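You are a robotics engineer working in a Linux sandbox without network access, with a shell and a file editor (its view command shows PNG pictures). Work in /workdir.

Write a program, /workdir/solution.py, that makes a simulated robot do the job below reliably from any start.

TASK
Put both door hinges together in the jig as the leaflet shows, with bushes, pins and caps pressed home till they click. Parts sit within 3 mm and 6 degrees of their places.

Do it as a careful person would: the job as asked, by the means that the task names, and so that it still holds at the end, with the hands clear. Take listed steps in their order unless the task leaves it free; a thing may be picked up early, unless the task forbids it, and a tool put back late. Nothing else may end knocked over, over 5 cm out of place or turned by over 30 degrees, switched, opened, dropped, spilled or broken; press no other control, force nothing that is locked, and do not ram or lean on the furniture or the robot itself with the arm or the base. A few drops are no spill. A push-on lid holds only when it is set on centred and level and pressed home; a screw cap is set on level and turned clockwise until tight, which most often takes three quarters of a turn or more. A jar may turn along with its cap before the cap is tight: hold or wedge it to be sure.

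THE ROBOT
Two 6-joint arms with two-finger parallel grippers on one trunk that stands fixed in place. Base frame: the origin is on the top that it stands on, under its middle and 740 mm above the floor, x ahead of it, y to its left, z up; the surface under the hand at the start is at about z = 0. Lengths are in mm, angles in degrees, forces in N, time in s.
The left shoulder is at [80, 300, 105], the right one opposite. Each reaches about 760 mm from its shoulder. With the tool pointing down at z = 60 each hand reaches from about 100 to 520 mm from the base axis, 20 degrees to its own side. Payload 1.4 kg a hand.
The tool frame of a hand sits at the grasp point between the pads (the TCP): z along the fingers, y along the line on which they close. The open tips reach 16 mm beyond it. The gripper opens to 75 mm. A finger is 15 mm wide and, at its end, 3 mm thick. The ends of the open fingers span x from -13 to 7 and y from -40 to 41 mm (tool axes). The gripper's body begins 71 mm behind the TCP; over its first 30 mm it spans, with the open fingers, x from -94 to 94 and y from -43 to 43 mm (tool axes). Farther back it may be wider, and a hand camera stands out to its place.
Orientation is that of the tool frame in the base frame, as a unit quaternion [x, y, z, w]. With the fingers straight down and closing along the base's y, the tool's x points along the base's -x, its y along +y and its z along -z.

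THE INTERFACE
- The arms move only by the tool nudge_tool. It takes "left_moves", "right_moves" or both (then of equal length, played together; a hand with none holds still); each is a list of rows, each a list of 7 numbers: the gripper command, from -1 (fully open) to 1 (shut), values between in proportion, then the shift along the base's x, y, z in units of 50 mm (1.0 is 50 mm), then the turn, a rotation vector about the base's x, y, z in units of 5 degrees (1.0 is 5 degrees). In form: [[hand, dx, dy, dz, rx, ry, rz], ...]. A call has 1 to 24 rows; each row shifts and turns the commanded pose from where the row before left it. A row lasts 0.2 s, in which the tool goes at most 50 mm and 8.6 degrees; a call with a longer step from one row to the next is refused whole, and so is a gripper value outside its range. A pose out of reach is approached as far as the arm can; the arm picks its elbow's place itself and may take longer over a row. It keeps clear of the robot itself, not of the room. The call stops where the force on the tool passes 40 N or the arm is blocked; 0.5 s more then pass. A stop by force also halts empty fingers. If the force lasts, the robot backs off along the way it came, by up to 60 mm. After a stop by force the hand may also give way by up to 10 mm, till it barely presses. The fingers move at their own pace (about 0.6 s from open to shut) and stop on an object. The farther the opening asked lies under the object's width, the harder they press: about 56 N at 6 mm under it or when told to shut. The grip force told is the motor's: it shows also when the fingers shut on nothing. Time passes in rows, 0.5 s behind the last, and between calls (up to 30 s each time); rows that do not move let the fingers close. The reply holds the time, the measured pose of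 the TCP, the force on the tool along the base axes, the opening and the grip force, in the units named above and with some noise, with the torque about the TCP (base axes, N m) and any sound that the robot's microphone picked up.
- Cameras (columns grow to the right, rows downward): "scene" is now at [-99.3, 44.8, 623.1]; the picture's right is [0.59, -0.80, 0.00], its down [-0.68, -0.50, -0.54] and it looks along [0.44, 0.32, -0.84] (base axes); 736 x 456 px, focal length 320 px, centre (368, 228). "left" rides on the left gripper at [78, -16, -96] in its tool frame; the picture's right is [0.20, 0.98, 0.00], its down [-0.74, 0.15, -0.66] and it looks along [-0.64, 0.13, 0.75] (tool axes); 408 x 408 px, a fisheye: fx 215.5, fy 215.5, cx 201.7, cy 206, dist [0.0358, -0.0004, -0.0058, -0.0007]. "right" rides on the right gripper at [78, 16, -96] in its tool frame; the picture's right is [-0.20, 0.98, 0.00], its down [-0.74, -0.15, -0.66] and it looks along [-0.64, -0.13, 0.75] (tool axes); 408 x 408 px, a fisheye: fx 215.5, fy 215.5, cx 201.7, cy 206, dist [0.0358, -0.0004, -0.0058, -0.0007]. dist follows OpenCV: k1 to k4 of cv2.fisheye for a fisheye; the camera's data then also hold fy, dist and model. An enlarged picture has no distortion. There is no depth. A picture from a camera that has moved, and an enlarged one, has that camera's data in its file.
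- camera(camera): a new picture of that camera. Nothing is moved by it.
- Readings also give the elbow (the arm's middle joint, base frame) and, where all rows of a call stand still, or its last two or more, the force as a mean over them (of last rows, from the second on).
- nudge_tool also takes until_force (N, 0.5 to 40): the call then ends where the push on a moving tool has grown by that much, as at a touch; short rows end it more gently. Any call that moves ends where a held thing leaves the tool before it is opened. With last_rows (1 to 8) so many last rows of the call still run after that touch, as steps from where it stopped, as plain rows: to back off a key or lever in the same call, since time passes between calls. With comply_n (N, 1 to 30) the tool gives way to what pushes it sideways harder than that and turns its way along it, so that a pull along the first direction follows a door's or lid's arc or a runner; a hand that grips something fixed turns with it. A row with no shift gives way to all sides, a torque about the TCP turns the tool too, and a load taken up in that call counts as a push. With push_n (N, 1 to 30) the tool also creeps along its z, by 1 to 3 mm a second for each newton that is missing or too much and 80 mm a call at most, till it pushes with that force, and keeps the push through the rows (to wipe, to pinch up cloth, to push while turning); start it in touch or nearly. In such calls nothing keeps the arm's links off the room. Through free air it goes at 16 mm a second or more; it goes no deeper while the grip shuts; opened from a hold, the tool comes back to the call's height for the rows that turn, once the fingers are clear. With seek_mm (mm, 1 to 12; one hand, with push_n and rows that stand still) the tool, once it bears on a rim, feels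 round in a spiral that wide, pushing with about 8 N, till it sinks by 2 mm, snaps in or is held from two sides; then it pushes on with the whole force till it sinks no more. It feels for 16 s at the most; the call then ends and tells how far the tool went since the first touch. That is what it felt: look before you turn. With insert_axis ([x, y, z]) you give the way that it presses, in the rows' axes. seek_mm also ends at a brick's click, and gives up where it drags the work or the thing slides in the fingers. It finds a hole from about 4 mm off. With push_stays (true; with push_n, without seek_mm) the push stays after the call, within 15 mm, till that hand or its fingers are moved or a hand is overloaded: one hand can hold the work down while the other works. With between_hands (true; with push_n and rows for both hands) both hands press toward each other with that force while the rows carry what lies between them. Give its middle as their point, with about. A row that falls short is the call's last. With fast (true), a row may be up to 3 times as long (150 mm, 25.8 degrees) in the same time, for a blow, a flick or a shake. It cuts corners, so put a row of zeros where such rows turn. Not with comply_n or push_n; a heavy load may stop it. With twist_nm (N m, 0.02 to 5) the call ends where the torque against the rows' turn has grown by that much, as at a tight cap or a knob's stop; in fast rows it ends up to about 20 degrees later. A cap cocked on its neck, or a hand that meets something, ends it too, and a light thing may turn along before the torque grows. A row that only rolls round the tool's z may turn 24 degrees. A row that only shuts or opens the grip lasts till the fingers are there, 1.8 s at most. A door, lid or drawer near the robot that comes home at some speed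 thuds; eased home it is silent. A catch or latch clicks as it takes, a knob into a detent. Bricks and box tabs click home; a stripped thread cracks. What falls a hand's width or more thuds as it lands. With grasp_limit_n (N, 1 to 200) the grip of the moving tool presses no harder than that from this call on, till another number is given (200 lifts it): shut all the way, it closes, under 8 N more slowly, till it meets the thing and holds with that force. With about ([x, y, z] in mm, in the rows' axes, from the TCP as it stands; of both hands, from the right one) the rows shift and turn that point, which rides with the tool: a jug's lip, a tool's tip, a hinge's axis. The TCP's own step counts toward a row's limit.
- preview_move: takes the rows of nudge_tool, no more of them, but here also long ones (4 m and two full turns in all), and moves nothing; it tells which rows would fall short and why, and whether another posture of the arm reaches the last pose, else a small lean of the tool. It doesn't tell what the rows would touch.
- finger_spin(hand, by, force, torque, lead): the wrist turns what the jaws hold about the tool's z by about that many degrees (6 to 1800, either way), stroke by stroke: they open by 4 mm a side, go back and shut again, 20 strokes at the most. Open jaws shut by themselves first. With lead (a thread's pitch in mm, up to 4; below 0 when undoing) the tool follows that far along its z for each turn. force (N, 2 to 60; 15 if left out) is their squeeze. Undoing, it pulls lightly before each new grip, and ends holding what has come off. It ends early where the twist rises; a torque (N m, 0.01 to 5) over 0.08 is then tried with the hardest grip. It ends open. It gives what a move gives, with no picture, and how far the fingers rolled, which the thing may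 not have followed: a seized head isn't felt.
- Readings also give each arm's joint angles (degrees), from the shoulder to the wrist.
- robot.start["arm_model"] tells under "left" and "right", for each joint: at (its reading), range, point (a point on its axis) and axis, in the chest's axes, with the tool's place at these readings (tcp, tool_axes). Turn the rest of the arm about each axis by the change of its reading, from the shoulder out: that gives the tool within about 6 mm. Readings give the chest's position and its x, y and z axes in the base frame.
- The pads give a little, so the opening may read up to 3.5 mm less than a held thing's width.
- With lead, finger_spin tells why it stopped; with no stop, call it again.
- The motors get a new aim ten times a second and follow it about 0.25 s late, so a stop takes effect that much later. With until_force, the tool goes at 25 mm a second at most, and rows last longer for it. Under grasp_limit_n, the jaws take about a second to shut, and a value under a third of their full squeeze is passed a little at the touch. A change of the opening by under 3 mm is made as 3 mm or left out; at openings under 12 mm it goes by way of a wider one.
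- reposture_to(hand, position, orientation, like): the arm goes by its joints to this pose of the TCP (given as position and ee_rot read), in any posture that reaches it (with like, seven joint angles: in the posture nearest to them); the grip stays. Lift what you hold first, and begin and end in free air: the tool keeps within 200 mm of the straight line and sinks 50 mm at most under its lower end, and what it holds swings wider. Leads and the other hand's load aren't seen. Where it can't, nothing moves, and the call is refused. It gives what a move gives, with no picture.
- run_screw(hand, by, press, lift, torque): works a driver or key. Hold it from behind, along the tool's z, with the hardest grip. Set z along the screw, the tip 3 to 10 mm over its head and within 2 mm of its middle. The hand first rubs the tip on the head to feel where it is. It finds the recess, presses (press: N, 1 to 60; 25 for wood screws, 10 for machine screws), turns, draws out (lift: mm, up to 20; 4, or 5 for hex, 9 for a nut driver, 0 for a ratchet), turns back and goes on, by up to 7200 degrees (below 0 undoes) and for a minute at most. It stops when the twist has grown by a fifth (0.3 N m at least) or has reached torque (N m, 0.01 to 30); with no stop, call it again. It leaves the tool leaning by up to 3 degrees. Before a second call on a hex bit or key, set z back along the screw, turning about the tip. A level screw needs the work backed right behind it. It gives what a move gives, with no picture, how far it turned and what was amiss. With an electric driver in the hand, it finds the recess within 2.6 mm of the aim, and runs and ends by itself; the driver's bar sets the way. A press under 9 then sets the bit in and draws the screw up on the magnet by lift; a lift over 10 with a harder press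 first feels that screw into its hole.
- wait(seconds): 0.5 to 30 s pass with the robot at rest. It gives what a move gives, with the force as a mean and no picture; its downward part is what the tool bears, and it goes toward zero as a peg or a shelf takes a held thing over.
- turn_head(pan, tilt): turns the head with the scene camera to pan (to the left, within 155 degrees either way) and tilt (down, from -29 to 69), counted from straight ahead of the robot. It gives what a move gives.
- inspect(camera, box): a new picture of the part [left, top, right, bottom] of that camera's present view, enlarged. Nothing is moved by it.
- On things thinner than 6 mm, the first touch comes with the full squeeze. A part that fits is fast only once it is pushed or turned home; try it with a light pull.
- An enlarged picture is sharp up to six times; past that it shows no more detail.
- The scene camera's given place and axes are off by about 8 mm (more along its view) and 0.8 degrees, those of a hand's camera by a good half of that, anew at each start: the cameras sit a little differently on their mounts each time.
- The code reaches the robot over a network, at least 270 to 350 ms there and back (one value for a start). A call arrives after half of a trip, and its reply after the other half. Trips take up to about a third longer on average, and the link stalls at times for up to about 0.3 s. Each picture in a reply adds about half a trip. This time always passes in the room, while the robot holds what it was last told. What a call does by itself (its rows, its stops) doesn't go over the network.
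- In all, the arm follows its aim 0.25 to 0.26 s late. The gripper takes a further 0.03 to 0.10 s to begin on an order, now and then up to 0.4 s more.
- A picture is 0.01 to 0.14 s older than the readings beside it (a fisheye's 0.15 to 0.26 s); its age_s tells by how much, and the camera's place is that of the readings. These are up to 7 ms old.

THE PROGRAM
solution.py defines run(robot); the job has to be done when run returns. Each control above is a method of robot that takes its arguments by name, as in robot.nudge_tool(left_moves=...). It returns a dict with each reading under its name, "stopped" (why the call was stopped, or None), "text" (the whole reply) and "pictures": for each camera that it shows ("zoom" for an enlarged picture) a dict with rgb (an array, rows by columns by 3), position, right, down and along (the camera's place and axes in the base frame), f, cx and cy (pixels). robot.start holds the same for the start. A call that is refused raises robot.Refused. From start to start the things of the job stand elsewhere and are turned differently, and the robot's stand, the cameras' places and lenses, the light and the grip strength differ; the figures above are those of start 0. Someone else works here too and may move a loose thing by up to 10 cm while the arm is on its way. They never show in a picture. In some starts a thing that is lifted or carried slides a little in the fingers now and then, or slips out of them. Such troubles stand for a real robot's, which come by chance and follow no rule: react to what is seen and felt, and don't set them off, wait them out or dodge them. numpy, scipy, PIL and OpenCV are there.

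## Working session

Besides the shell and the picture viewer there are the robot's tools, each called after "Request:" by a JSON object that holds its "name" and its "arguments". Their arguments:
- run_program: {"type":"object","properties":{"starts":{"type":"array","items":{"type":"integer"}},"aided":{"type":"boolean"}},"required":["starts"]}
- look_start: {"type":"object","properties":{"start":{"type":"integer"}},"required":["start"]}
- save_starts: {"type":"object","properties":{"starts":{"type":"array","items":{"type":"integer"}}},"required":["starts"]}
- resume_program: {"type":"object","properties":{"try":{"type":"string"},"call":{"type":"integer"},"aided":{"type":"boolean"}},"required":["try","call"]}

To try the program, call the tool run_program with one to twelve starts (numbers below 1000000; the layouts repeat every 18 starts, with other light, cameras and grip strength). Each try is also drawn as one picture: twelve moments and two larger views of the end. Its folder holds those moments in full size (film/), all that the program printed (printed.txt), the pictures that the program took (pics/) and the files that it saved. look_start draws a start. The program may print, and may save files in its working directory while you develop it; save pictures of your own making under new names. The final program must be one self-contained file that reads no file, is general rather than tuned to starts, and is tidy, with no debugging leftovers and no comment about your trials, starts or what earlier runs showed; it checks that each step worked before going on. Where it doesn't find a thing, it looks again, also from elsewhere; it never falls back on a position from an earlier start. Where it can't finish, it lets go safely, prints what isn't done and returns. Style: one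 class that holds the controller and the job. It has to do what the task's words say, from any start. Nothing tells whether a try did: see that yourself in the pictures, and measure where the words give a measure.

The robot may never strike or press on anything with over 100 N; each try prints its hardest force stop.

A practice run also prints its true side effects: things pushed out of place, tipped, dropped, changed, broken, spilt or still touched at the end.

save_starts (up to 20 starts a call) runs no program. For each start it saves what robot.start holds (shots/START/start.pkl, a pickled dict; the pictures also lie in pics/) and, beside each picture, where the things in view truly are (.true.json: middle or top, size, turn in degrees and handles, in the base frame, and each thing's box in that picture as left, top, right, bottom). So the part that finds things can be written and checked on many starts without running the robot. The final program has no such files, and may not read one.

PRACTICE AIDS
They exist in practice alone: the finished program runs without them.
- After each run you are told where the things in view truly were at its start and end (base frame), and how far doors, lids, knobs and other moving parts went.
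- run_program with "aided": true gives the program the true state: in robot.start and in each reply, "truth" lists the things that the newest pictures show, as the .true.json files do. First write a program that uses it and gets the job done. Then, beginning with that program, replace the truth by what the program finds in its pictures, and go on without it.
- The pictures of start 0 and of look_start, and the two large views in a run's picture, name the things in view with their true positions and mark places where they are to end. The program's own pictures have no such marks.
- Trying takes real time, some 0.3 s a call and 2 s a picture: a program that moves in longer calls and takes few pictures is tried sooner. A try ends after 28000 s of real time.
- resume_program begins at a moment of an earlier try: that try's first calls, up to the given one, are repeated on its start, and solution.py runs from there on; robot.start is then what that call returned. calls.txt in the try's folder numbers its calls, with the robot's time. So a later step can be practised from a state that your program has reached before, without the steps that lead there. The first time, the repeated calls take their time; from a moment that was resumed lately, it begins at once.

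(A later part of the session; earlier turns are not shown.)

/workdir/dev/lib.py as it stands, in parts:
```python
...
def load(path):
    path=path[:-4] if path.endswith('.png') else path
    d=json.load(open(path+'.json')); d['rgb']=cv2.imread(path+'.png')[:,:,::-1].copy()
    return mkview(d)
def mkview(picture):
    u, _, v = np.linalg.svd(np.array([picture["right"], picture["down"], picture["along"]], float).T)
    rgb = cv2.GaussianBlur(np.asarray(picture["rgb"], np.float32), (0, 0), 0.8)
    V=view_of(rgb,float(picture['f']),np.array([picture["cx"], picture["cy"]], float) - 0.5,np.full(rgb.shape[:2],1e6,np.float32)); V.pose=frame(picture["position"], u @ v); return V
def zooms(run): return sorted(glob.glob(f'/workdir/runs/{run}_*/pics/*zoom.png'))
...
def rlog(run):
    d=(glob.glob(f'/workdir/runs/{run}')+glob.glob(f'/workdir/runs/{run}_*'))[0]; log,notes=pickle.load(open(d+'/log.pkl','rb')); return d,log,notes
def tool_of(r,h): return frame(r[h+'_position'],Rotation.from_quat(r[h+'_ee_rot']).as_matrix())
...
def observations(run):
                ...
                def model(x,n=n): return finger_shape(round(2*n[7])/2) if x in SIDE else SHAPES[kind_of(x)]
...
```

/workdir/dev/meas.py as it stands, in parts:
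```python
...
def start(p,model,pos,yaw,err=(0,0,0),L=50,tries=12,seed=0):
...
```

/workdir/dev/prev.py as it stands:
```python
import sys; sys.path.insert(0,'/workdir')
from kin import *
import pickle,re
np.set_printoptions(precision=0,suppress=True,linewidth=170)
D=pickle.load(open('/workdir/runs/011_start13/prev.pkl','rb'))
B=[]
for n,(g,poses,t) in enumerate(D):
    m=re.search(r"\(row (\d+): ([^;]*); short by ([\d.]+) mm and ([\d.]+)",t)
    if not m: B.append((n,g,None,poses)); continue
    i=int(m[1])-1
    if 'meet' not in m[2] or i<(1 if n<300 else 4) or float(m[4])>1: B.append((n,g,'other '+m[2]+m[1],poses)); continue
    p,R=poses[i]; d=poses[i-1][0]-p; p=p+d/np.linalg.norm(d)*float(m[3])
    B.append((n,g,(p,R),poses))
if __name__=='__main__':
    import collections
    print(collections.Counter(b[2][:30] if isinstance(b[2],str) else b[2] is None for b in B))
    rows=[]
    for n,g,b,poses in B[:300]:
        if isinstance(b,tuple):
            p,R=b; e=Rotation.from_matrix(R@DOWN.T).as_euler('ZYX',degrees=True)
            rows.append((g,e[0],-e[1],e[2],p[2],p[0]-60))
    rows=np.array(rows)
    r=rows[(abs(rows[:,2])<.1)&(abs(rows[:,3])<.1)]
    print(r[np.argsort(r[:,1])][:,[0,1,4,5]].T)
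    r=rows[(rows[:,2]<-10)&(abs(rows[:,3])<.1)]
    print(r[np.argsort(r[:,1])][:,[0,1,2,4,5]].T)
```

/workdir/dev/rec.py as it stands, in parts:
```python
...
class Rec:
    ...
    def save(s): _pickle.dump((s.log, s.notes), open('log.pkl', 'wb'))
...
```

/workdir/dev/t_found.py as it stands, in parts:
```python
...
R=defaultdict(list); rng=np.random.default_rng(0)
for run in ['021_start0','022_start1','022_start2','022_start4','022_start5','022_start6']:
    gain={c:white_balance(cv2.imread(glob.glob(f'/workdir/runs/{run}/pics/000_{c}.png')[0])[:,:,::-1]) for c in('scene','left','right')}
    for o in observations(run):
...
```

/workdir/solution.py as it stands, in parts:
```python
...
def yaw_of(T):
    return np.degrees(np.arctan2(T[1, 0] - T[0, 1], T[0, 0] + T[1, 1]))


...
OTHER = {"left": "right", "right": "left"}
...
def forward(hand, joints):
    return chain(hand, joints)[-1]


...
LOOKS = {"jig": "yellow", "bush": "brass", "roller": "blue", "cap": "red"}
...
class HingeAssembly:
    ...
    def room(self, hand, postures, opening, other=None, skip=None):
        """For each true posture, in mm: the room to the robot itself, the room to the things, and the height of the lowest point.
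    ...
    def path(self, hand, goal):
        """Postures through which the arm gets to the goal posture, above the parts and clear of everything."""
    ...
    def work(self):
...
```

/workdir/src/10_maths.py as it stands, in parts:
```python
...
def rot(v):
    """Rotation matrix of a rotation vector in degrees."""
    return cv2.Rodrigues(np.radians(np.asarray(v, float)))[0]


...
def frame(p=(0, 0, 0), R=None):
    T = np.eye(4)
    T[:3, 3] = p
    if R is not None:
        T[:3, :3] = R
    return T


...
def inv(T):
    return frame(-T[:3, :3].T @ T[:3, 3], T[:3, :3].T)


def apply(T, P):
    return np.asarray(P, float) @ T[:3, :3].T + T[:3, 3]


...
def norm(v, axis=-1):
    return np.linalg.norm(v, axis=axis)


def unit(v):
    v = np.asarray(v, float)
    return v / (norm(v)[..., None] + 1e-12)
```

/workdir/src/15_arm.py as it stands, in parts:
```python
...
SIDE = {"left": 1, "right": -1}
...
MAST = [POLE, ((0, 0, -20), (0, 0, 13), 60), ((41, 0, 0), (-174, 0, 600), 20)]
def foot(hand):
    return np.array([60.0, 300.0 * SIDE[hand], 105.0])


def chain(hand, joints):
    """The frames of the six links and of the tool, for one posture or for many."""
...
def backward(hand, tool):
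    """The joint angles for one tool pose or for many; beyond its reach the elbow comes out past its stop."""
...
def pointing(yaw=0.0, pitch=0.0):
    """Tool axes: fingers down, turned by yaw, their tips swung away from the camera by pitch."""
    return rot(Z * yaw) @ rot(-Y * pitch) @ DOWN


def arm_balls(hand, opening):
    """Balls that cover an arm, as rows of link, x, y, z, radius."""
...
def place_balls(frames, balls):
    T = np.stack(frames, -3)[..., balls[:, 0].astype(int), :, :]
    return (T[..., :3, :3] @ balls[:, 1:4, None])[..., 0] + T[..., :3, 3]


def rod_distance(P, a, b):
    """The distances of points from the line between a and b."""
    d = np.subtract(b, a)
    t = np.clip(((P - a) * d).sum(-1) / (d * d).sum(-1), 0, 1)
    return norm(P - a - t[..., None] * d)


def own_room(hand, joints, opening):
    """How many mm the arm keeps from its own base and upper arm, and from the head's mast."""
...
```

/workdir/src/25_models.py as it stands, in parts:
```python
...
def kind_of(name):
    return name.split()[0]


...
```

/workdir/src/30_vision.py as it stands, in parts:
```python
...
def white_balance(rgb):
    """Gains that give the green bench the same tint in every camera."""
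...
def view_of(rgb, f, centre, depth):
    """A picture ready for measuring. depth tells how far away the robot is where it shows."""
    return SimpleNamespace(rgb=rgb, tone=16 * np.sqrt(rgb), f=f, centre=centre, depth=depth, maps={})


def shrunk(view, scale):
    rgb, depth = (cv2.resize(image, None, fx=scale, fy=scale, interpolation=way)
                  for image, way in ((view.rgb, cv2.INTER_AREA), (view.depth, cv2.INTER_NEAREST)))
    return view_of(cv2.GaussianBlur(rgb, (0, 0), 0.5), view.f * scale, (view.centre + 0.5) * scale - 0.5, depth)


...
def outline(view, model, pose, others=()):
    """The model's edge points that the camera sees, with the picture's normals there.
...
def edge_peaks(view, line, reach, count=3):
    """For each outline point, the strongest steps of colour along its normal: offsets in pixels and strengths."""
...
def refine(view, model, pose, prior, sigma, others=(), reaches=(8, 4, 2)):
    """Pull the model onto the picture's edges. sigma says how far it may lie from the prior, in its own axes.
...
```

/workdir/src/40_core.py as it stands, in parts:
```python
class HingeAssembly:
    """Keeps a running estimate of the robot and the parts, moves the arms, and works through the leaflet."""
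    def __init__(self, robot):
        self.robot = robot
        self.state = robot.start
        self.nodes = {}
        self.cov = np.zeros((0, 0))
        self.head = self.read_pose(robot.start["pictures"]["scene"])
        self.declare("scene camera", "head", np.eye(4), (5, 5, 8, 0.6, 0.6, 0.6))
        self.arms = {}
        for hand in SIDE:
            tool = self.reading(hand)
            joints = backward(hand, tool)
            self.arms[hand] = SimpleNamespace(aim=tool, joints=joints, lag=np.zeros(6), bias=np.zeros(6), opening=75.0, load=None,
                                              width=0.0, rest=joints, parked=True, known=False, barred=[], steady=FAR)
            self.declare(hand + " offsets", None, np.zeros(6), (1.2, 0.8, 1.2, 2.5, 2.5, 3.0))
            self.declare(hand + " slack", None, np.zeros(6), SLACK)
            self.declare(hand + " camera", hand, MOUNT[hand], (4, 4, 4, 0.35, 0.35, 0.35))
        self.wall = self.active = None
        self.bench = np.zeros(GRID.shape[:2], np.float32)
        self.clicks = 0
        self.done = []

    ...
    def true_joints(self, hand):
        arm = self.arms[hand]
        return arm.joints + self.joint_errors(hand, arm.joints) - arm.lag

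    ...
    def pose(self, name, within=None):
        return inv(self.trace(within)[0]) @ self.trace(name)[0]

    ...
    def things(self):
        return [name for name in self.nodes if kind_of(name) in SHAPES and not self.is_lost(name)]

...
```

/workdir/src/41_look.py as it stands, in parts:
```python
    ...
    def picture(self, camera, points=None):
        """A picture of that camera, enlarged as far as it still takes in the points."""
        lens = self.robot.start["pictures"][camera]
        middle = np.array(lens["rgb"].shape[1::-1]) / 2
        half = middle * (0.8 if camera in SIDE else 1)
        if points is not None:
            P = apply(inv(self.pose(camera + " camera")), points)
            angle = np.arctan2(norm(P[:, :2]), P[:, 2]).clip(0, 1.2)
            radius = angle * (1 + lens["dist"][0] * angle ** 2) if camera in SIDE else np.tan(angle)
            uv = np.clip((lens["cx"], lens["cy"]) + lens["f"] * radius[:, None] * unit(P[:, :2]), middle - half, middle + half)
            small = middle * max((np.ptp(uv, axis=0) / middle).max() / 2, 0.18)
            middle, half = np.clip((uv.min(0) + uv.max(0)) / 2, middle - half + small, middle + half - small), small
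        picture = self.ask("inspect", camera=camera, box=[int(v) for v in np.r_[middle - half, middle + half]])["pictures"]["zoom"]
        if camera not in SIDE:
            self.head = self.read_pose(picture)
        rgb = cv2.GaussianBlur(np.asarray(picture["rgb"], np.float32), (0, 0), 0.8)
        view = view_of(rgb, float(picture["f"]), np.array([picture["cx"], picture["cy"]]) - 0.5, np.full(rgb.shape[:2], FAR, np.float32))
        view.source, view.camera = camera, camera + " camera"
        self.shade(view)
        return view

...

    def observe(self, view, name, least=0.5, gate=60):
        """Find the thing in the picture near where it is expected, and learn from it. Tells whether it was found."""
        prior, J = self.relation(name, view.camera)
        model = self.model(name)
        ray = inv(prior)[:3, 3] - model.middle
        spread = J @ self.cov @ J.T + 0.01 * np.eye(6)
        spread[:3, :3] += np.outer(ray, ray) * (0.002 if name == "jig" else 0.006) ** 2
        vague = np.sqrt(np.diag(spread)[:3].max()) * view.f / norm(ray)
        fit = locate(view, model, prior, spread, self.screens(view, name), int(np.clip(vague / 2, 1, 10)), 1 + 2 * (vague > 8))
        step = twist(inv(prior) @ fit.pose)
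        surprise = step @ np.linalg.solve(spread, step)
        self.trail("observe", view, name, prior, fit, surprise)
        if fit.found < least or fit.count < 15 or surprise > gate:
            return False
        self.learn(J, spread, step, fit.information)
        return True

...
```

```bash
cd /workdir/dev; cat > t_pts.py <<'E'
from lib import *
from collections import defaultdict
R=defaultdict(list); kind=sys.argv[1]
for run in ['021_start0','022_start1','022_start2','022_start4','022_start5','022_start6']:
    gain={c:white_balance(cv2.imread(glob.glob(f'/workdir/runs/{run}/pics/000_{c}.png')[0])[:,:,::-1]) for c in('scene','left','right')}
    for o in observations(run):
        if o.cam=='scene' or np.allclose(o.prior,o.pose) or o.found<.3 or kind_of(o.name)!=kind: continue
        v=load(o.file); w=view_of(v.rgb*gain[o.cam],v.f,v.centre,v.depth); ppm=v.f/norm(apply(o.pose,o.model.middle)); w=shrunk(w,5/ppm) if ppm>5.5 else w; ppm=w.f/norm(apply(o.pose,o.model.middle))
        fit=refine(w,o.model,o.pose,o.pose,(1,1,1,1,1,1),o.others,(3,2)); l=outline(w,o.model,fit.pose,o.others); off,st=edge_peaks(w,l,2)
        hit=(np.minimum(st/.3,1)*np.exp(-.5*(off/.8)**2)).max(1); eye=inv(fit.pose)[:3,3]
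        for P,a,wt,h,of,s in zip(l.P,l.alone,l.weight,hit,off[:,0],st[:,0]):
            side=unit(P[:2])@unit(eye[:2]); R[(round(norm(P[:2])),round(P[2]) if not 2<P[2]<24 else 12,'near' if side>.5 else 'far' if side<-.5 else 'side',wt)].append((h,of/ppm,s))
for k in sorted(R):
    r=np.array(R[k])
    if len(r)>60: print(k,len(r),'hit %.2f off %.2f+-%.2f strength %.2f'%(r[:,0].mean(),np.median(r[:,1]),r[:,1].std(),np.median(r[:,2])))
E
python3 t_pts.py bush
```

```text
(6, 28, 'far', np.float64(0.55)) 704 hit 0.37 off 0.28+-0.21 strength 0.67
(6, 28, 'near', np.float64(0.55)) 704 hit 0.77 off 0.05+-0.20 strength 0.74
(6, 28, 'side', np.float64(0.55)) 702 hit 0.59 off 0.07+-0.24 strength 0.57
(7, 0, 'near', np.float64(1.0)) 555 hit 0.92 off -0.00+-0.09 strength 0.69
(7, 0, 'side', np.float64(1.0)) 236 hit 0.78 off 0.02+-0.15 strength 0.57
(7, 1, 'side', np.float64(1.0)) 110 hit 0.71 off -0.02+-0.20 strength 0.52
(7, 12, 'side', np.float64(1.0)) 1142 hit 0.73 off 0.00+-0.19 strength 0.52
(11, 26, 'near', np.float64(0.8)) 577 hit 0.38 off -0.02+-0.33 strength 0.26
(11, 26, 'near', np.float64(1.0)) 425 hit 0.60 off 0.01+-0.27 strength 0.57
(11, 26, 'side', np.float64(1.0)) 256 hit 0.68 off -0.10+-0.18 strength 0.79
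(11, 27, 'side', np.float64(1.0)) 112 hit 0.83 off -0.02+-0.15 strength 0.81
(11, 28, 'far', np.float64(1.0)) 977 hit 0.80 off -0.02+-0.10 strength 0.78
(11, 28, 'near', np.float64(0.55)) 964 hit 0.60 off 0.01+-0.29 strength 0.72
(11, 28, 'near', np.float64(1.0)) 62 hit 0.37 off 0.24+-0.28 strength 0.74
(11, 28, 'side', np.float64(1.0)) 704 hit 0.73 off 0.04+-0.19 strength 0.80
```

```bash
cd /workdir; python3 - <<'E'
p='src/41_look.py'; s=open(p).read()
s=s.replace('''        rgb = cv2.GaussianBlur(np.asarray(picture["rgb"], np.float32), (0, 0), 0.8)
''','''        rgb = cv2.GaussianBlur(np.float32(picture["rgb"]) * self.gains[camera], (0, 0), 0.8)
''')
s=s.replace('''        view.source, view.camera = camera, camera + " camera"
''','''        if points is not None and view.f > 5.5 * norm(P.mean(0)):
            view = shrunk(view, 5 * norm(P.mean(0)) / view.f)
        view.source, view.camera = camera, camera + " camera"
''')
s=s.replace("def observe(self, view, name, least=0.5, gate=60):","def observe(self, view, name, gate=60):").replace("if fit.found < least or fit.count < 15","if fit.found < (0.45 if kind_of(name) in LOOKS else 0.5) or fit.count < 15")
open(p,'w').write(s)
p='src/40_core.py'; s=open(p).read()
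s=s.replace('''        self.arms = {}
''','''        self.gains = {camera: white_balance(picture["rgb"]) for camera, picture in robot.start["pictures"].items()}
        self.arms = {}
''')
open(p,'w').write(s)
E
cat > dev/replay.py <<'E'
"""state(run, call): the controller as it was when that call had returned and the next was about to be made (or at the end), with today's code."""
from lib import *
import io,contextlib,os
for _f in ['']: exec(compile('\n'.join(open(f).read() for f in sorted(glob.glob('/workdir/src/4*.py'))),'job','exec'))
class Stop(BaseException): pass
class Fake:
    class Refused(Exception): pass
    def __init__(s,run,upto):
        s.d,s.rec,_=rlog(run); s.upto=upto; s.log=[0]
        s.fs=[f for f in sorted(glob.glob(s.d+'/pics/*.png'),key=lambda f:int(f.split('/')[-1].split('_')[0])) if not f.split('/')[-1].startswith('000')]
        s.start=dict(s.rec[0][2]); s.start['pictures']={c:{**p,'rgb':cv2.imread(s.d+'/pics/000_%s.png'%c)[:,:,::-1]} for c,p in s.start['pictures'].items()}
    def note(s,*a): pass
    def __getattr__(s,name):
        def call(**k):
            i=len(s.log)
            if i>s.upto or i>=len(s.rec): raise Stop()
            n,kk,r=s.rec[i]; assert n==name,(i,n,name); s.log.append(0)
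            if 'refused' in r: raise s.Refused(r['refused'])
            if n=='inspect': r={**r,'pictures':{'zoom':{**r['pictures']['zoom'],'rgb':cv2.imread(s.fs.pop(0))[:,:,::-1]}}}
            return r
        return call
def state(run,upto):
    cache='/tmp/state_%s_%d.pkl'%(run,upto); r=Fake(run,upto)
    if not os.path.exists(cache):
        ns={'__name__':'old'}; exec(compile(open(r.d+'/solution.py').read(),'old','exec'),ns); d=ns['Dev'](r)
        with contextlib.redirect_stdout(io.StringIO()):
            try: d.work()
            except (Stop,ns['Abort'],RuntimeError): pass
        pickle.dump({k:v for k,v in vars(d).items() if k!='robot'},open(cache,'wb'))
    c=HingeAssembly(r); fresh={h:vars(a) for h,a in c.arms.items()}; vars(c).update(pickle.load(open(cache,'rb')))
    for h,a in c.arms.items():
        for k,v in fresh[h].items(): vars(a).setdefault(k,v)
    return c
E
cd dev; python3 - <<'E'
from replay import *
for run,n in (('022_start3',8),('022_start2',15),('021_start0',10)):
    c=state(run,n); print(run)
    for t in c.things(): print('  ',t,c.pose(t)[:3,3],'%.0f'%yaw_of(c.pose(t))) if t[:3] in('jig','lea','bod','for') else 0
    for h,a in c.arms.items():
        q=c.true_joints(h); print(h,'q',q,'rest',a.rest,a.parked,'barred',a.barred,'room now',c.room(h,q[None],75,c.true_joints(OTHER[h])),'rest',c.room(h,a.rest[None],75,c.true_joints(OTHER[h])),forward(h,a.rest)[:3,3])
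E
```

```text
022_start3
   jig [ 148.54 -200.4     0.02] -45
   leaflet [338.79  87.04   0.29] -37
   fork 0 [-179.96  -37.8     0.  ] -23
   fork 1 [-103.74 -150.06    0.  ] -73
   body 0 [107.     6.28   0.  ] -48
   body 1 [ 17.08 125.19  -0.  ] -88
left q [-10.11  -9.64 -15.49  87.2   -2.24 -10.68] rest [130.    14.8   -6.99  57.19   0.    -0.  ] False barred [array([130.  ,  14.8 ,  -6.99,  57.19,   0.  ,  -0.  ])] room now [[-67.27   8.19 269.67]] rest [[-16.   132.84 132.84]] [-197.12  606.42  150.  ]
right q [-62.13  21.76 -10.39  77.95  -0.38 -61.78] rest [-62.13  21.76 -10.39  77.95  -0.38 -61.78] True barred [] room now [[ 34.11 103.88 103.88]] rest [[ 34.11 103.88 103.88]] [ 189.31 -629.76  120.42]
022_start2
   jig [229.66 290.79   0.03] 90
   leaflet [-134.41  322.49    0.01] 83
   fork 0 [336.6   20.13   0.01] 91
   fork 1 [385.55  97.4    0.  ] 108
   body 0 [194.26 -75.31   0.  ] 73
   body 1 [172.43  64.82  -0.  ] 85
left q [ -0.6   25.36 -16.14  81.38  -0.57   0.55] rest [100.    14.8   -6.99  57.19   0.    -0.  ] False barred [array([-33.46, -40.95,  42.51,  62.72,  16.  , -29.79])] room now [[ 20.12 102.39 107.25]] rest [[116.88  38.91 132.84]] [ -9.46 693.92 150.  ]
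right q [-20.01  15.59  -7.64  57.79   0.    -0.48] rest [-20.    14.8   -6.99  57.19   0.    -0.  ] True barred [] room now [[116.15 130.34 130.34]] rest [[118.55 132.84 132.84]] [ 435.88 -436.81  150.  ]
021_start0
   jig [217.55 288.71   0.02] 90
   leaflet [-150.02  272.83   -0.09] 86
   fork 0 [321.28 113.12  -0.  ] 61
   fork 1 [319.15  -8.89  -0.  ] 61
   body 0 [ 90.74 122.8   -0.  ] 121
   body 1 [146.13 -56.1   -0.  ] 83
left q [ -0.54  25.42 -15.23  80.52  -0.35  -0.65] rest [100.    14.8   -6.99  57.19   0.    -0.  ] False barred [array([-37.69, -42.82,  42.89,  65.37,  17.8 , -33.79])] room now [[ 23.56 103.09 103.09]] rest [[116.88  70.68 132.84]] [ -9.46 693.92 150.  ]
right q [-19.74  15.21  -6.97  57.33  -0.52   0.15] rest [-20.    14.8   -6.99  57.19   0.    -0.  ] True barred [] room now [[117.99 129.59 129.59]] rest [[118.56 132.84 132.84]] [ 435.88 -436.81  150.  ]
```

```bash
cd /workdir; python3 - <<'E'
import cv2,glob,numpy as np
ims=[cv2.imread(glob.glob(f'shots/{s}/pics/*scene.png')[0]) for s in (3,6,10,17)]
ims=[cv2.resize(i,None,fx=.85,fy=.85,interpolation=cv2.INTER_AREA) for i in ims]
cv2.imwrite('view/a.png',np.vstack([np.hstack(ims[:2]),np.hstack(ims[2:])]))
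import pickle
for s in range(18):
    d=pickle.load(open(f'shots/{s}/start.pkl','rb')); print(s,np.round(d['left_position']),np.round(d['right_position']),np.round(d['left_joint angles']))
E
```

```text
0 [398. 296. 120.] [ 393. -296.  116.] [ 0. 26.  0. 75. 81. 90.  1.]
1 [394. 296. 128.] [ 397. -295.  126.] [ 0. 26.  0. 73. 84. 90.  1.]
2 [398. 296. 124.] [ 398. -296.  119.] [ 1. 25.  0. 74. 82. 89. -1.]
3 [301. 242. 292.] [ 189. -630.  120.] [ 10. -10.   0.  75.  87.  88.  11.]
4 [396. 296. 118.] [ 396. -295.  124.] [ 0. 25.  0. 75. 81. 90.  1.]
5 [397. 295. 128.] [ 397. -295.  122.] [ 0. 26.  0. 73. 83. 90.  1.]
6 [300. 243. 116.] [ 189. -630.  117.] [ 11.   4.   0. 103.  74.  89.  11.]
7 [394. 295. 130.] [ 397. -295.  124.] [ 0. 26.  0. 72. 84. 90.  1.]
8 [399. 295. 126.] [ 398. -295.  125.] [ 0. 25.  0. 73. 82. 90.  1.]
9 [397. 295. 125.] [ 398. -296.  114.] [ 0. 26.  0. 73. 82. 90.  0.]
10 [300. 243. 293.] [ 161. -540.  125.] [ 10. -10.   0.  75.  87.  88.  10.]
11 [188. 629. 115.] [ 397. -296.  123.] [-62.  22.   0.  81.  77.  91. -62.]
12 [305. 296. 125.] [ 399. -295.  120.] [  1.   4.   0. 100.  76.  90.   1.]
13 [398. 296. 120.] [ 398. -296.  120.] [ 0. 25.  0. 75. 81. 90.  1.]
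14 [397. 296. 124.] [ 398. -296.  118.] [ 0. 26.  0. 74. 82. 90.  1.]
15 [397. 295. 116.] [ 188. -630.  120.] [ 0. 25.  0. 76. 80. 90.  1.]
16 [396. 295. 128.] [ 392. -295.  123.] [ 0. 26.  0. 72. 83. 90.  0.]
17 [298. 243. 130.] [ 189. -629.  110.] [11.  4.  0. 99. 78. 90. 11.]
```

View /workdir/view/a.png

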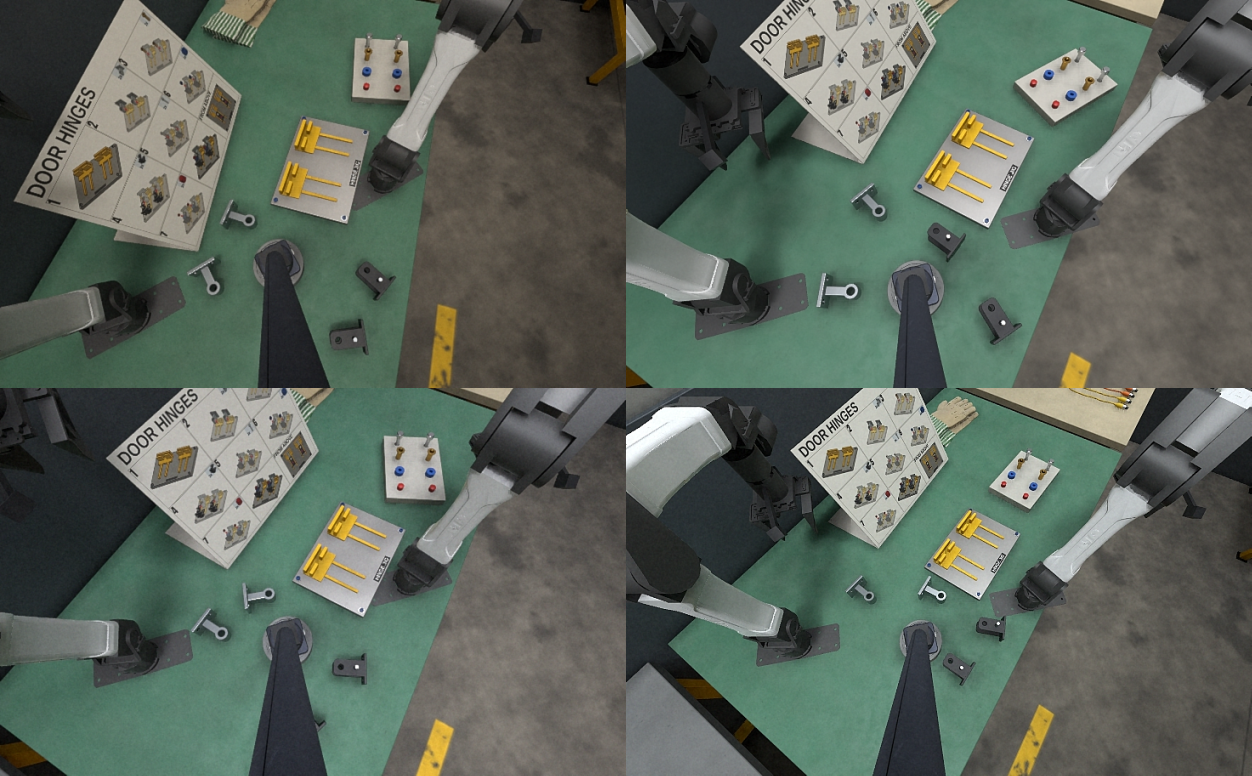

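```bash
cd /workdir/dev; python3 - <<'E'
from replay import *
c=state('022_start3',8); hand='left'; c.arms[hand].barred=[]
for r,z,pitch in ((200, 150, 0), (300, 150, 10), (400, 150, 25)):
    T=np.array([frame(foot(hand) * [1, 1, 0] + rot(Z * turn) @ (r, 0, z), pointing(turn, pitch)) for turn in range(-170,151,20)])
    q=backward(hand,T); print(r,q[0].round(),c.room(hand,q,75,c.true_joints('right'))[:,:2].min(1).round())
c=state('022_start2',15); goal=c.arms[hand].barred[0]; c.arms[hand].barred=[]; c.arms[hand].opening=40; print(forward(hand,goal)[:3,3],c.room(hand,goal[None],40),c.room(hand,goal[None],75),own_room(hand,goal,40),own_room(hand,goal,75))
s=c.true_joints(hand); print(c.room(hand,s+(goal-s)*np.linspace(0,1,11)[:,None],75).round().T)
E
```

```text
200 [-170.   -6.   15.   81.    0.   -0.] [   6.   22.   10.  -17.    2.   10.  -31.  -39.  -69. -124. -157. -165. -140.  -98.  -29.   22.  -14.]
300 [-170.    7.    1.   72.    0.   -0.] [   6.   58.   11.  -48.   -4.   18.  -12.  -34. -119. -195. -232. -234. -217. -159.  -65.   53.  -14.]
400 [-170.   15.   -7.   57.    0.   -0.] [   6.   86.    2.  -20.   36.   30.    5.  -45. -163. -258. -305. -309. -286. -212.  -96.   47.  -14.]
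[209.86 230.72 125.  ] [[ 34.44  27.1  107.99]] [[ 34.44  27.1  107.99]] 39.517051930888584 39.517051930888584
[[ 20.  28.  35.  43.  50.  57.  65.  72.  66.  52.  34.]
 [102. 100. 100. 101.  93.  71.  49.  30.  13.  -3.  27.]
 [107. 120. 129. 135. 139. 140. 138. 134. 127. 119. 108.]]
```

```bash
cd /workdir/dev; cat > why.py <<'E'
from lib import *
def parts(hand,joints,opening):
    frames, balls = chain(hand, joints), arm_balls(hand, opening); P, radius = place_balls(frames, balls), balls[:, 4]; out=[]
    for n,(a,b,r) in enumerate(MAST):
        g=rod_distance(P,a,b)-r-radius; k=g.argmin(); out.append((round(g[k],1),'mast%d'%n,tuple(balls[k].astype(int).tolist()),P[k].round().tolist()))
    return sorted(out)[:2],round(float(own_room(hand,joints,opening)),1)
for run in sys.argv[1:]:
  d,log,notes=rlog(run); aim={h:tool_of(log[0][2],h) for h in SIDE}
  for i,(n,k,r) in enumerate(log):
    if n!='nudge_tool' or 'refused' in r: continue
    h='left' if 'left_moves' in k else 'right'; A=[]
    for row in k[h+'_moves']: aim[h]=frame(aim[h][:3,3]+50*np.array(row[1:4]),rot(5*np.array(row[4:]))@aim[h][:3,:3]); A.append(aim[h])
    short=[v for x,v in r.items() if 'reach' in x]
    if short:
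        j=int(short[0].split()[1].strip(','))-1; w=37.5*(1-row[0]); print(run,i,h,len(A),'w %.0f'%w,short[0])
        print('   aim',A[j][:3,3].round(),backward(h,A[j]).round(),parts(h,backward(h,A[j]),w)); T=tool_of(r,h); print('   got',T[:3,3].round(),backward(h,T).round(),parts(h,backward(h,T),w)); aim[h]=T
    if r['stopped']: aim={h:tool_of(r,h) for h in SIDE}
E
python3 why.py 022_start1 022_start6 | sed 's/np.float64//g'; cat prevfit3.py | head -60
```

```text
022_start1 156 left 2 w 44 row 2 (row 2: the arm would meet the robot's body; short by 13.0 mm and 1.0 degrees)
   aim [ 31. 174.  62.] [-109.  -26.   48.   67.   -6.   46.] ([((62.5), 'mast2', (4, 0, 0, 40, 38), [-3.0, 115.0, 232.0]), ((67.9), 'mast0', (6, -79, 37, -73, 21), [-17.0, 106.0, 140.0])], 22.2)
   got [ 34. 175.  77.] [-109.  -27.   46.   70.   -5.   45.] ([((66.7), 'mast2', (6, -79, 37, -73, 21), [-14.0, 108.0, 154.0]), ((71.1), 'mast0', (6, -79, 37, -73, 21), [-14.0, 108.0, 154.0])], 24.3)
022_start1 160 left 2 w 44 row 2 (row 2: the arm would meet the robot's body; short by 10.0 mm and 0.0 degrees)
   aim [ 35. 179.  65.] [-115.  -19.   45.   70.    1.   39.] ([((51.2), 'mast2', (4, 0, 0, 40, 38), [-31.0, 109.0, 222.0]), ((55.9), 'mast0', (4, 0, 0, 40, 38), [-31.0, 109.0, 222.0])], 25.8)
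   got [ 36. 176.  76.] [-115.  -20.   43.   72.    1.   40.] ([((50.3), 'mast2', (4, 0, 0, 40, 38), [-30.0, 108.0, 234.0]), ((55.9), 'mast0', (4, 0, 0, 40, 38), [-30.0, 108.0, 234.0])], 30.5)
022_start6 195 right 20 w 44 row 12 (row 12: the arm would meet the robot's body; short by 9.0 mm and 1.0 degrees)
   aim [ -30. -124.  117.] [107. -11.  26.  79.  -3.  75.] ([((11.0), 'mast2', (4, 0, 0, 40, 38), [-15.0, -54.0, 282.0]), ((24.6), 'mast0', (4, 0, 0, 40, 38), [-15.0, -54.0, 282.0])], 11.0)
   got [ -21. -117.  120.] [104. -11.  25.  78.  -3.  72.] ([((14.6), 'mast2', (4, 0, 0, 40, 38), [-3.0, -48.0, 284.0]), ((30.3), 'mast0', (4, 0, 0, 40, 38), [-3.0, -48.0, 284.0])], 14.6)
022_start6 197 right 6 w 44 row 1 (row 1: the arm would meet the robot's body; short by 19.0 mm and 4.0 degrees)
   aim [ -37. -113.  107.] [108. -10.  27.  75.  -3.  79.] ([((2.1), 'mast2', (4, 0, 0, 40, 38), [-21.0, -50.0, 273.0]), ((15.3), 'mast0', (4, 0, 0, 40, 38), [-21.0, -50.0, 273.0])], 2.1)
   got [ -21. -117.  120.] [104. -11.  25.  78.  -3.  72.] ([((14.6), 'mast2', (4, 0, 0, 40, 38), [-3.0, -48.0, 284.0]), ((30.3), 'mast0', (4, 0, 0, 40, 38), [-3.0, -48.0, 284.0])], 14.6)
022_start6 199 right 6 w 44 row 1 (row 1: the arm would meet the robot's body; short by 19.0 mm and 4.0 degrees)
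   aim [ -37. -113.  107.] [108. -10.  27.  75.  -3.  79.] ([((2.0), 'mast2', (4, 0, 0, 40, 38), [-21.0, -50.0, 273.0]), ((15.2), 'mast0', (4, 0, 0, 40, 38), [-21.0, -50.0, 273.0])], 2.0)
   got [ -21. -117.  120.] [104. -11.  25.  78.  -3.  72.] ([((14.6), 'mast2', (4, 0, 0, 40, 38), [-3.0, -48.0, 284.0]), ((30.3), 'mast0', (4, 0, 0, 40, 38), [-3.0, -48.0, 284.0])], 14.6)
022_start6 201 right 6 w 44 row 1 (row 1: the arm would meet the robot's body; short by 19.0 mm and 4.0 degrees)
   aim [ -37. -113.  107.] [108. -10.  27.  75.  -3.  79.] ([((2.0), 'mast2', (4, 0, 0, 40, 38), [-21.0, -50.0, 273.0]), ((15.2), 'mast0', (4, 0, 0, 40, 38), [-21.0, -50.0, 273.0])], 2.0)
   got [ -21. -117.  119.] [104. -11.  25.  78.  -3.  72.] ([((14.7), 'mast2', (4, 0, 0, 40, 38), [-3.0, -48.0, 284.0]), ((30.5), 'mast0', (4, 0, 0, 40, 38), [-3.0, -48.0, 284.0])], 14.7)
022_start6 203 right 6 w 44 row 1 (row 1: the arm would meet the robot's body; short by 20.0 mm and 4.0 degrees)
   aim [ -37. -113.  107.] [108. -10.  27.  75.  -3.  79.] ([((2.2), 'mast2', (4, 0, 0, 40, 38), [-21.0, -50.0, 273.0]), ((15.4), 'mast0', (4, 0, 0, 40, 38), [-21.0, -50.0, 273.0])], 2.2)
   got [ -21. -117.  119.] [104. -11.  25.  78.  -3.  72.] ([((14.7), 'mast2', (4, 0, 0, 40, 38), [-3.0, -48.0, 284.0]), ((30.4), 'mast0', (4, 0, 0, 40, 38), [-3.0, -48.0, 284.0])], 14.7)
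from lib import *
import re
src=open('prev.py').read().split("if __name__")[0]; G={}; exec(src,G)
rows=[(n<300,'right',(1-g)*37.5,frame(b[0],b[1])) for n,g,b,_ in G['B'] if isinstance(b,tuple)]
for h,az,r,aims,t in pickle.load(open('/workdir/runs/018_start1/prev.pkl','rb')):
    m=re.search(r"\(row (\d+): ([^;]*); short by ([\d.]+) mm and ([\d.]+)",t)
    if m and int(m[1])-1>len(aims)-6: rows.append((2,h,30,shifted(aims[int(m[1])-1],Z*float(m[3]))))
d,log,notes=rlog('017'); rows+=[(3,'left',44,shifted(tool_of(log[88][2],'left'),-2*Z))]*4
for tag,h,w,T in rows:
    if tag>=1:
        q=backward(h,T); o=own_room(h,q,w)
        if abs(o)>5 and (tag!=2 or np.random.rand()<.2): print(int(tag),'r %.0f z %.0f w %.0f'%(norm((T[:3,3]-foot(h))[:2]),T[2,3],w),q.round(0),'room %.1f'%o)
print(np.percentile([T[2,3] for t,h,w,T in rows if t==1],[0,5,25,50,75]))
```

```bash
cd /workdir/dev; cat > a_self.py <<'E'
from lib import *
Q=[]
for f in sorted(glob.glob('/workdir/runs/*/log.pkl')):
    try: log,_=pickle.load(open(f,'rb'))
    except Exception: continue
    for n,k,r in log:
        if n=='nudge_tool' and 'refused' not in r:
            h='left' if 'left_moves' in k else 'right'; Q.append(np.r_[SIDE[h],backward(h,tool_of(r,h)),r[h+'_gripper_width'],any('reach' in x for x in r)])
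Q=np.array(Q); np.save('/tmp/Q.npy',Q); print(len(Q))
for h in SIDE:
    q=Q[Q[:,0]==SIDE[h]]; F=chain(h,q[:,1:7]); cam=(np.linalg.inv(F[0])@F[6]@np.r_[86,-19.5*SIDE[h],-112,1])[:,:3]; tip=F[6][:,:3,3]
    k=np.flatnonzero(norm(cam-(25,0,5))<100); k=k[np.unique(np.round(cam[k]/14),axis=0,return_index=True)[1]].tolist()+np.flatnonzero(q[:,8]).tolist()
    for i in k: print(h,'cam',cam[i].round(),'tip',tip[i].round(),q[i,1:8].round(),'SHORT' if q[i,8] else '')
    near=np.flatnonzero((norm(tip[:,:2]-(34,175*SIDE[h]))<45)&(tip[:,2]<85)); near=near[np.unique(np.round(q[near,1:7]/12),axis=0,return_index=True)[1]]
    for i in near: print('  near',h,'cam',cam[i].round(),'tip',tip[i].round(),q[i,1:8].round(),'SHORT' if q[i,8] else '')
E
python3 a_self.py | cut -c1-130
```

```text
4064
left cam [35. 71. 66.] tip [157. 226.  66.] [-49. -31.  50.  67.  -2.  42.   7.] 
left cam [51. 73. 49.] tip [ 30. 175.  49.] [-109.  -26.   51.   63.   -6.   46.   44.] 
left cam [52. 72. 49.] tip [ 30. 174.  49.] [-110.  -25.   51.   63.   -6.   45.   44.] 
left cam [53. 69. 70.] tip [ 32. 175.  62.] [-113.  -22.   47.   67.   -2.   41.   44.] 
left cam [ 89. -53.  54.] tip [232. 235.  61.] [-17. -17.  43.  55.   0. -15.  30.] 
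left cam [87. 17. 58.] tip [234. 361.  59.] [ 17. -13.  41.  58.  -2.  17.  29.] 
left cam [87. 17. 81.] tip [233. 361.  82.] [ 18. -14.  36.  63.  -2.  17.  38.] 
left cam [84. 26. 51.] tip [235. 368.  60.] [ 20. -17.  43.  55.  -4.  22.  30.] 
left cam [84. 26. 76.] tip [235. 368.  85.] [ 20. -18.  38.  61.  -4.  22.  38.] 
left cam [85. 44. 59.] tip [210. 360.  44.] [12. -8. 42. 61.  2. 27. 25.] 
left cam [82. 52. 50.] tip [213. 365.  42.] [ 14. -12.  45.  58.   1.  31.  25.] 
left cam [82. 52. 64.] tip [213. 366.  55.] [ 14. -13.  42.  61.   1.  31.  25.] 
left cam [ 91. -53.  54.] tip [233. 235.  60.] [-17. -17.  43.  55.   0. -15.  30.] 
left cam [99. 21. 52.] tip [250. 367.  59.] [ 18. -12.  40.  54.  -3.  19.  30.] 
left cam [99. 23. 51.] tip [251. 368.  60.] [ 18. -13.  40.  54.  -4.  20.  30.] 
left cam [ 262. -111.   78.] tip [119.  26.  98.] [-78.   0.  19.  65.  14. -70.  75.] SHORT
left cam [269. -16. 108.] tip [163.  -9.  85.] [-74.  36. -19.  87.   4.  -0.  75.] SHORT
left cam [368. 120.  75.] tip [184. -16.  77.] [-73.  14.   8.  71.  -5. 117.  75.] SHORT
left cam [287. 123. 125.] tip [298. 183. 120.] [-34.  -5.  21.  76.  -1. 117.  36.] SHORT
left cam [286. 123. 123.] tip [297. 183. 119.] [-34.  -6.  21.  76.  -1. 117.  36.] SHORT
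left cam [286. 123. 122.] tip [297. 183. 118.] [-34.  -6.  21.  75.  -1. 117.  36.] SHORT
left cam [303. 130. 176.] tip [264.  53. 169.] [-58.  11.  -8.  87.  -0.  92.   0.] SHORT
left cam [301. 128. 171.] tip [239.  25. 164.] [-64.  15. -11.  87.  -0.  85.   0.] SHORT
left cam [312. 125. 161.] tip [223.  -2. 153.] [-69.  20. -15.  88.  -0.  80.   0.] SHORT
left cam [314. 125. 154.] tip [220.  -7. 143.] [-70.  22. -15.  87.   2.  79.  26.] SHORT
left cam [ 291. -109.  133.] tip [289. 248. 125.] [  -1.  -12.   25.   78.   -3. -117.   36.] SHORT
left cam [ 290. -109.  132.] tip [289. 251. 123.] [  -0.  -12.   26.   78.   -3. -117.   36.] SHORT
left cam [ 289. -109.  130.] tip [289. 253. 121.] [   0.  -12.   27.   77.   -3. -118.   36.] SHORT
left cam [53. 69. 69.] tip [ 32. 175.  61.] [-112.  -22.   47.   67.   -3.   41.   44.] SHORT
left cam [53. 69. 66.] tip [ 31. 175.  59.] [-113.  -22.   47.   67.   -3.   42.   44.] SHORT
left cam [48. 73. 77.] tip [ 34. 175.  77.] [-109.  -27.   46.   70.   -5.   45.   44.] SHORT
left cam [56. 70. 91.] tip [ 36. 176.  76.] [-115.  -20.   43.   72.    1.   40.   44.] SHORT
  near left cam [56. 70. 91.] tip [ 36. 176.  76.] [-115.  -20.   43.   72.    1.   40.   44.] SHORT
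  near left cam [52. 72. 49.] tip [ 30. 174.  49.] [-110.  -25.   51.   63.   -6.   45.   44.] 
  near left cam [53. 73. 49.] tip [ 31. 173.  49.] [-109.  -25.   51.   63.   -6.   45.   44.] 
  near left cam [53. 72. 72.] tip [ 28. 173.  74.] [-109.  -27.   46.   69.   -6.   46.   30.] 
  near left cam [53. 69. 70.] tip [ 32. 175.  62.] [-113.  -22.   47.   67.   -2.   41.   44.] 
  near left cam [52. 72. 65.] tip [ 31. 174.  65.] [-109.  -26.   48.   67.   -6.   45.   44.] 
right cam [75. 30. 62.] tip [ 162. -176.   58.] [ 52. -14.  42.  61.  -3.   6.  30.] 
right cam [74. 30. 71.] tip [ 162. -177.   68.] [ 52. -15.  41.  63.  -3.   6.  30.] 
right cam [ 90. -38.  52.] tip [ 131. -104.   74.] [ 79. -21.  43.  51.  -5. -23.  75.] 
right cam [84. 47. 49.] tip [ 207. -363.   37.] [-28.  -9.  44.  58.   2.  12.  38.] 
right cam [86. 47. 52.] tip [ 207. -363.   39.] [-28.  -8.  43.  59.   2.  12.  38.] 
right cam [79. 47. 73.] tip [ 207. -362.   65.] [-27. -14.  41.  64.   1.  12.  15.] 
right cam [ 94. -35.  53.] tip [126. -97.  78.] [ 79. -21.  42.  50.  -4. -22.  75.] 
right cam [92. 29. 62.] tip [ 175. -164.   58.] [ 51. -10.  39.  60.  -3.   6.  30.] 
right cam [106.   4.  54.] tip [ 235. -405.   56.] [-31.  -9.  38.  55.   2.  -7.  36.] 
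right cam [107.  10.  54.] tip [ 236. -405.   56.] [-31.  -8.  38.  55.   2.  -5.  36.] 
right cam [194. 127. 123.] tip [ -21. -117.  120.] [104. -11.  25.  78.  -3.  72.  44.] SHORT
right cam [195. 127. 123.] tip [ -21. -117.  119.] [104. -11.  25.  78.  -3.  72.  44.] SHORT
right cam [195. 127. 123.] tip [ -21. -117.  120.] [104. -11.  25.  78.  -3.  72.  44.] SHORT
right cam [194. 127. 123.] tip [ -21. -117.  119.] [104. -11.  25.  78.  -3.  72.  44.] SHORT
right cam [194. 127. 123.] tip [ -21. -117.  119.] [104. -11.  25.  78.  -3.  72.  44.] SHORT
```

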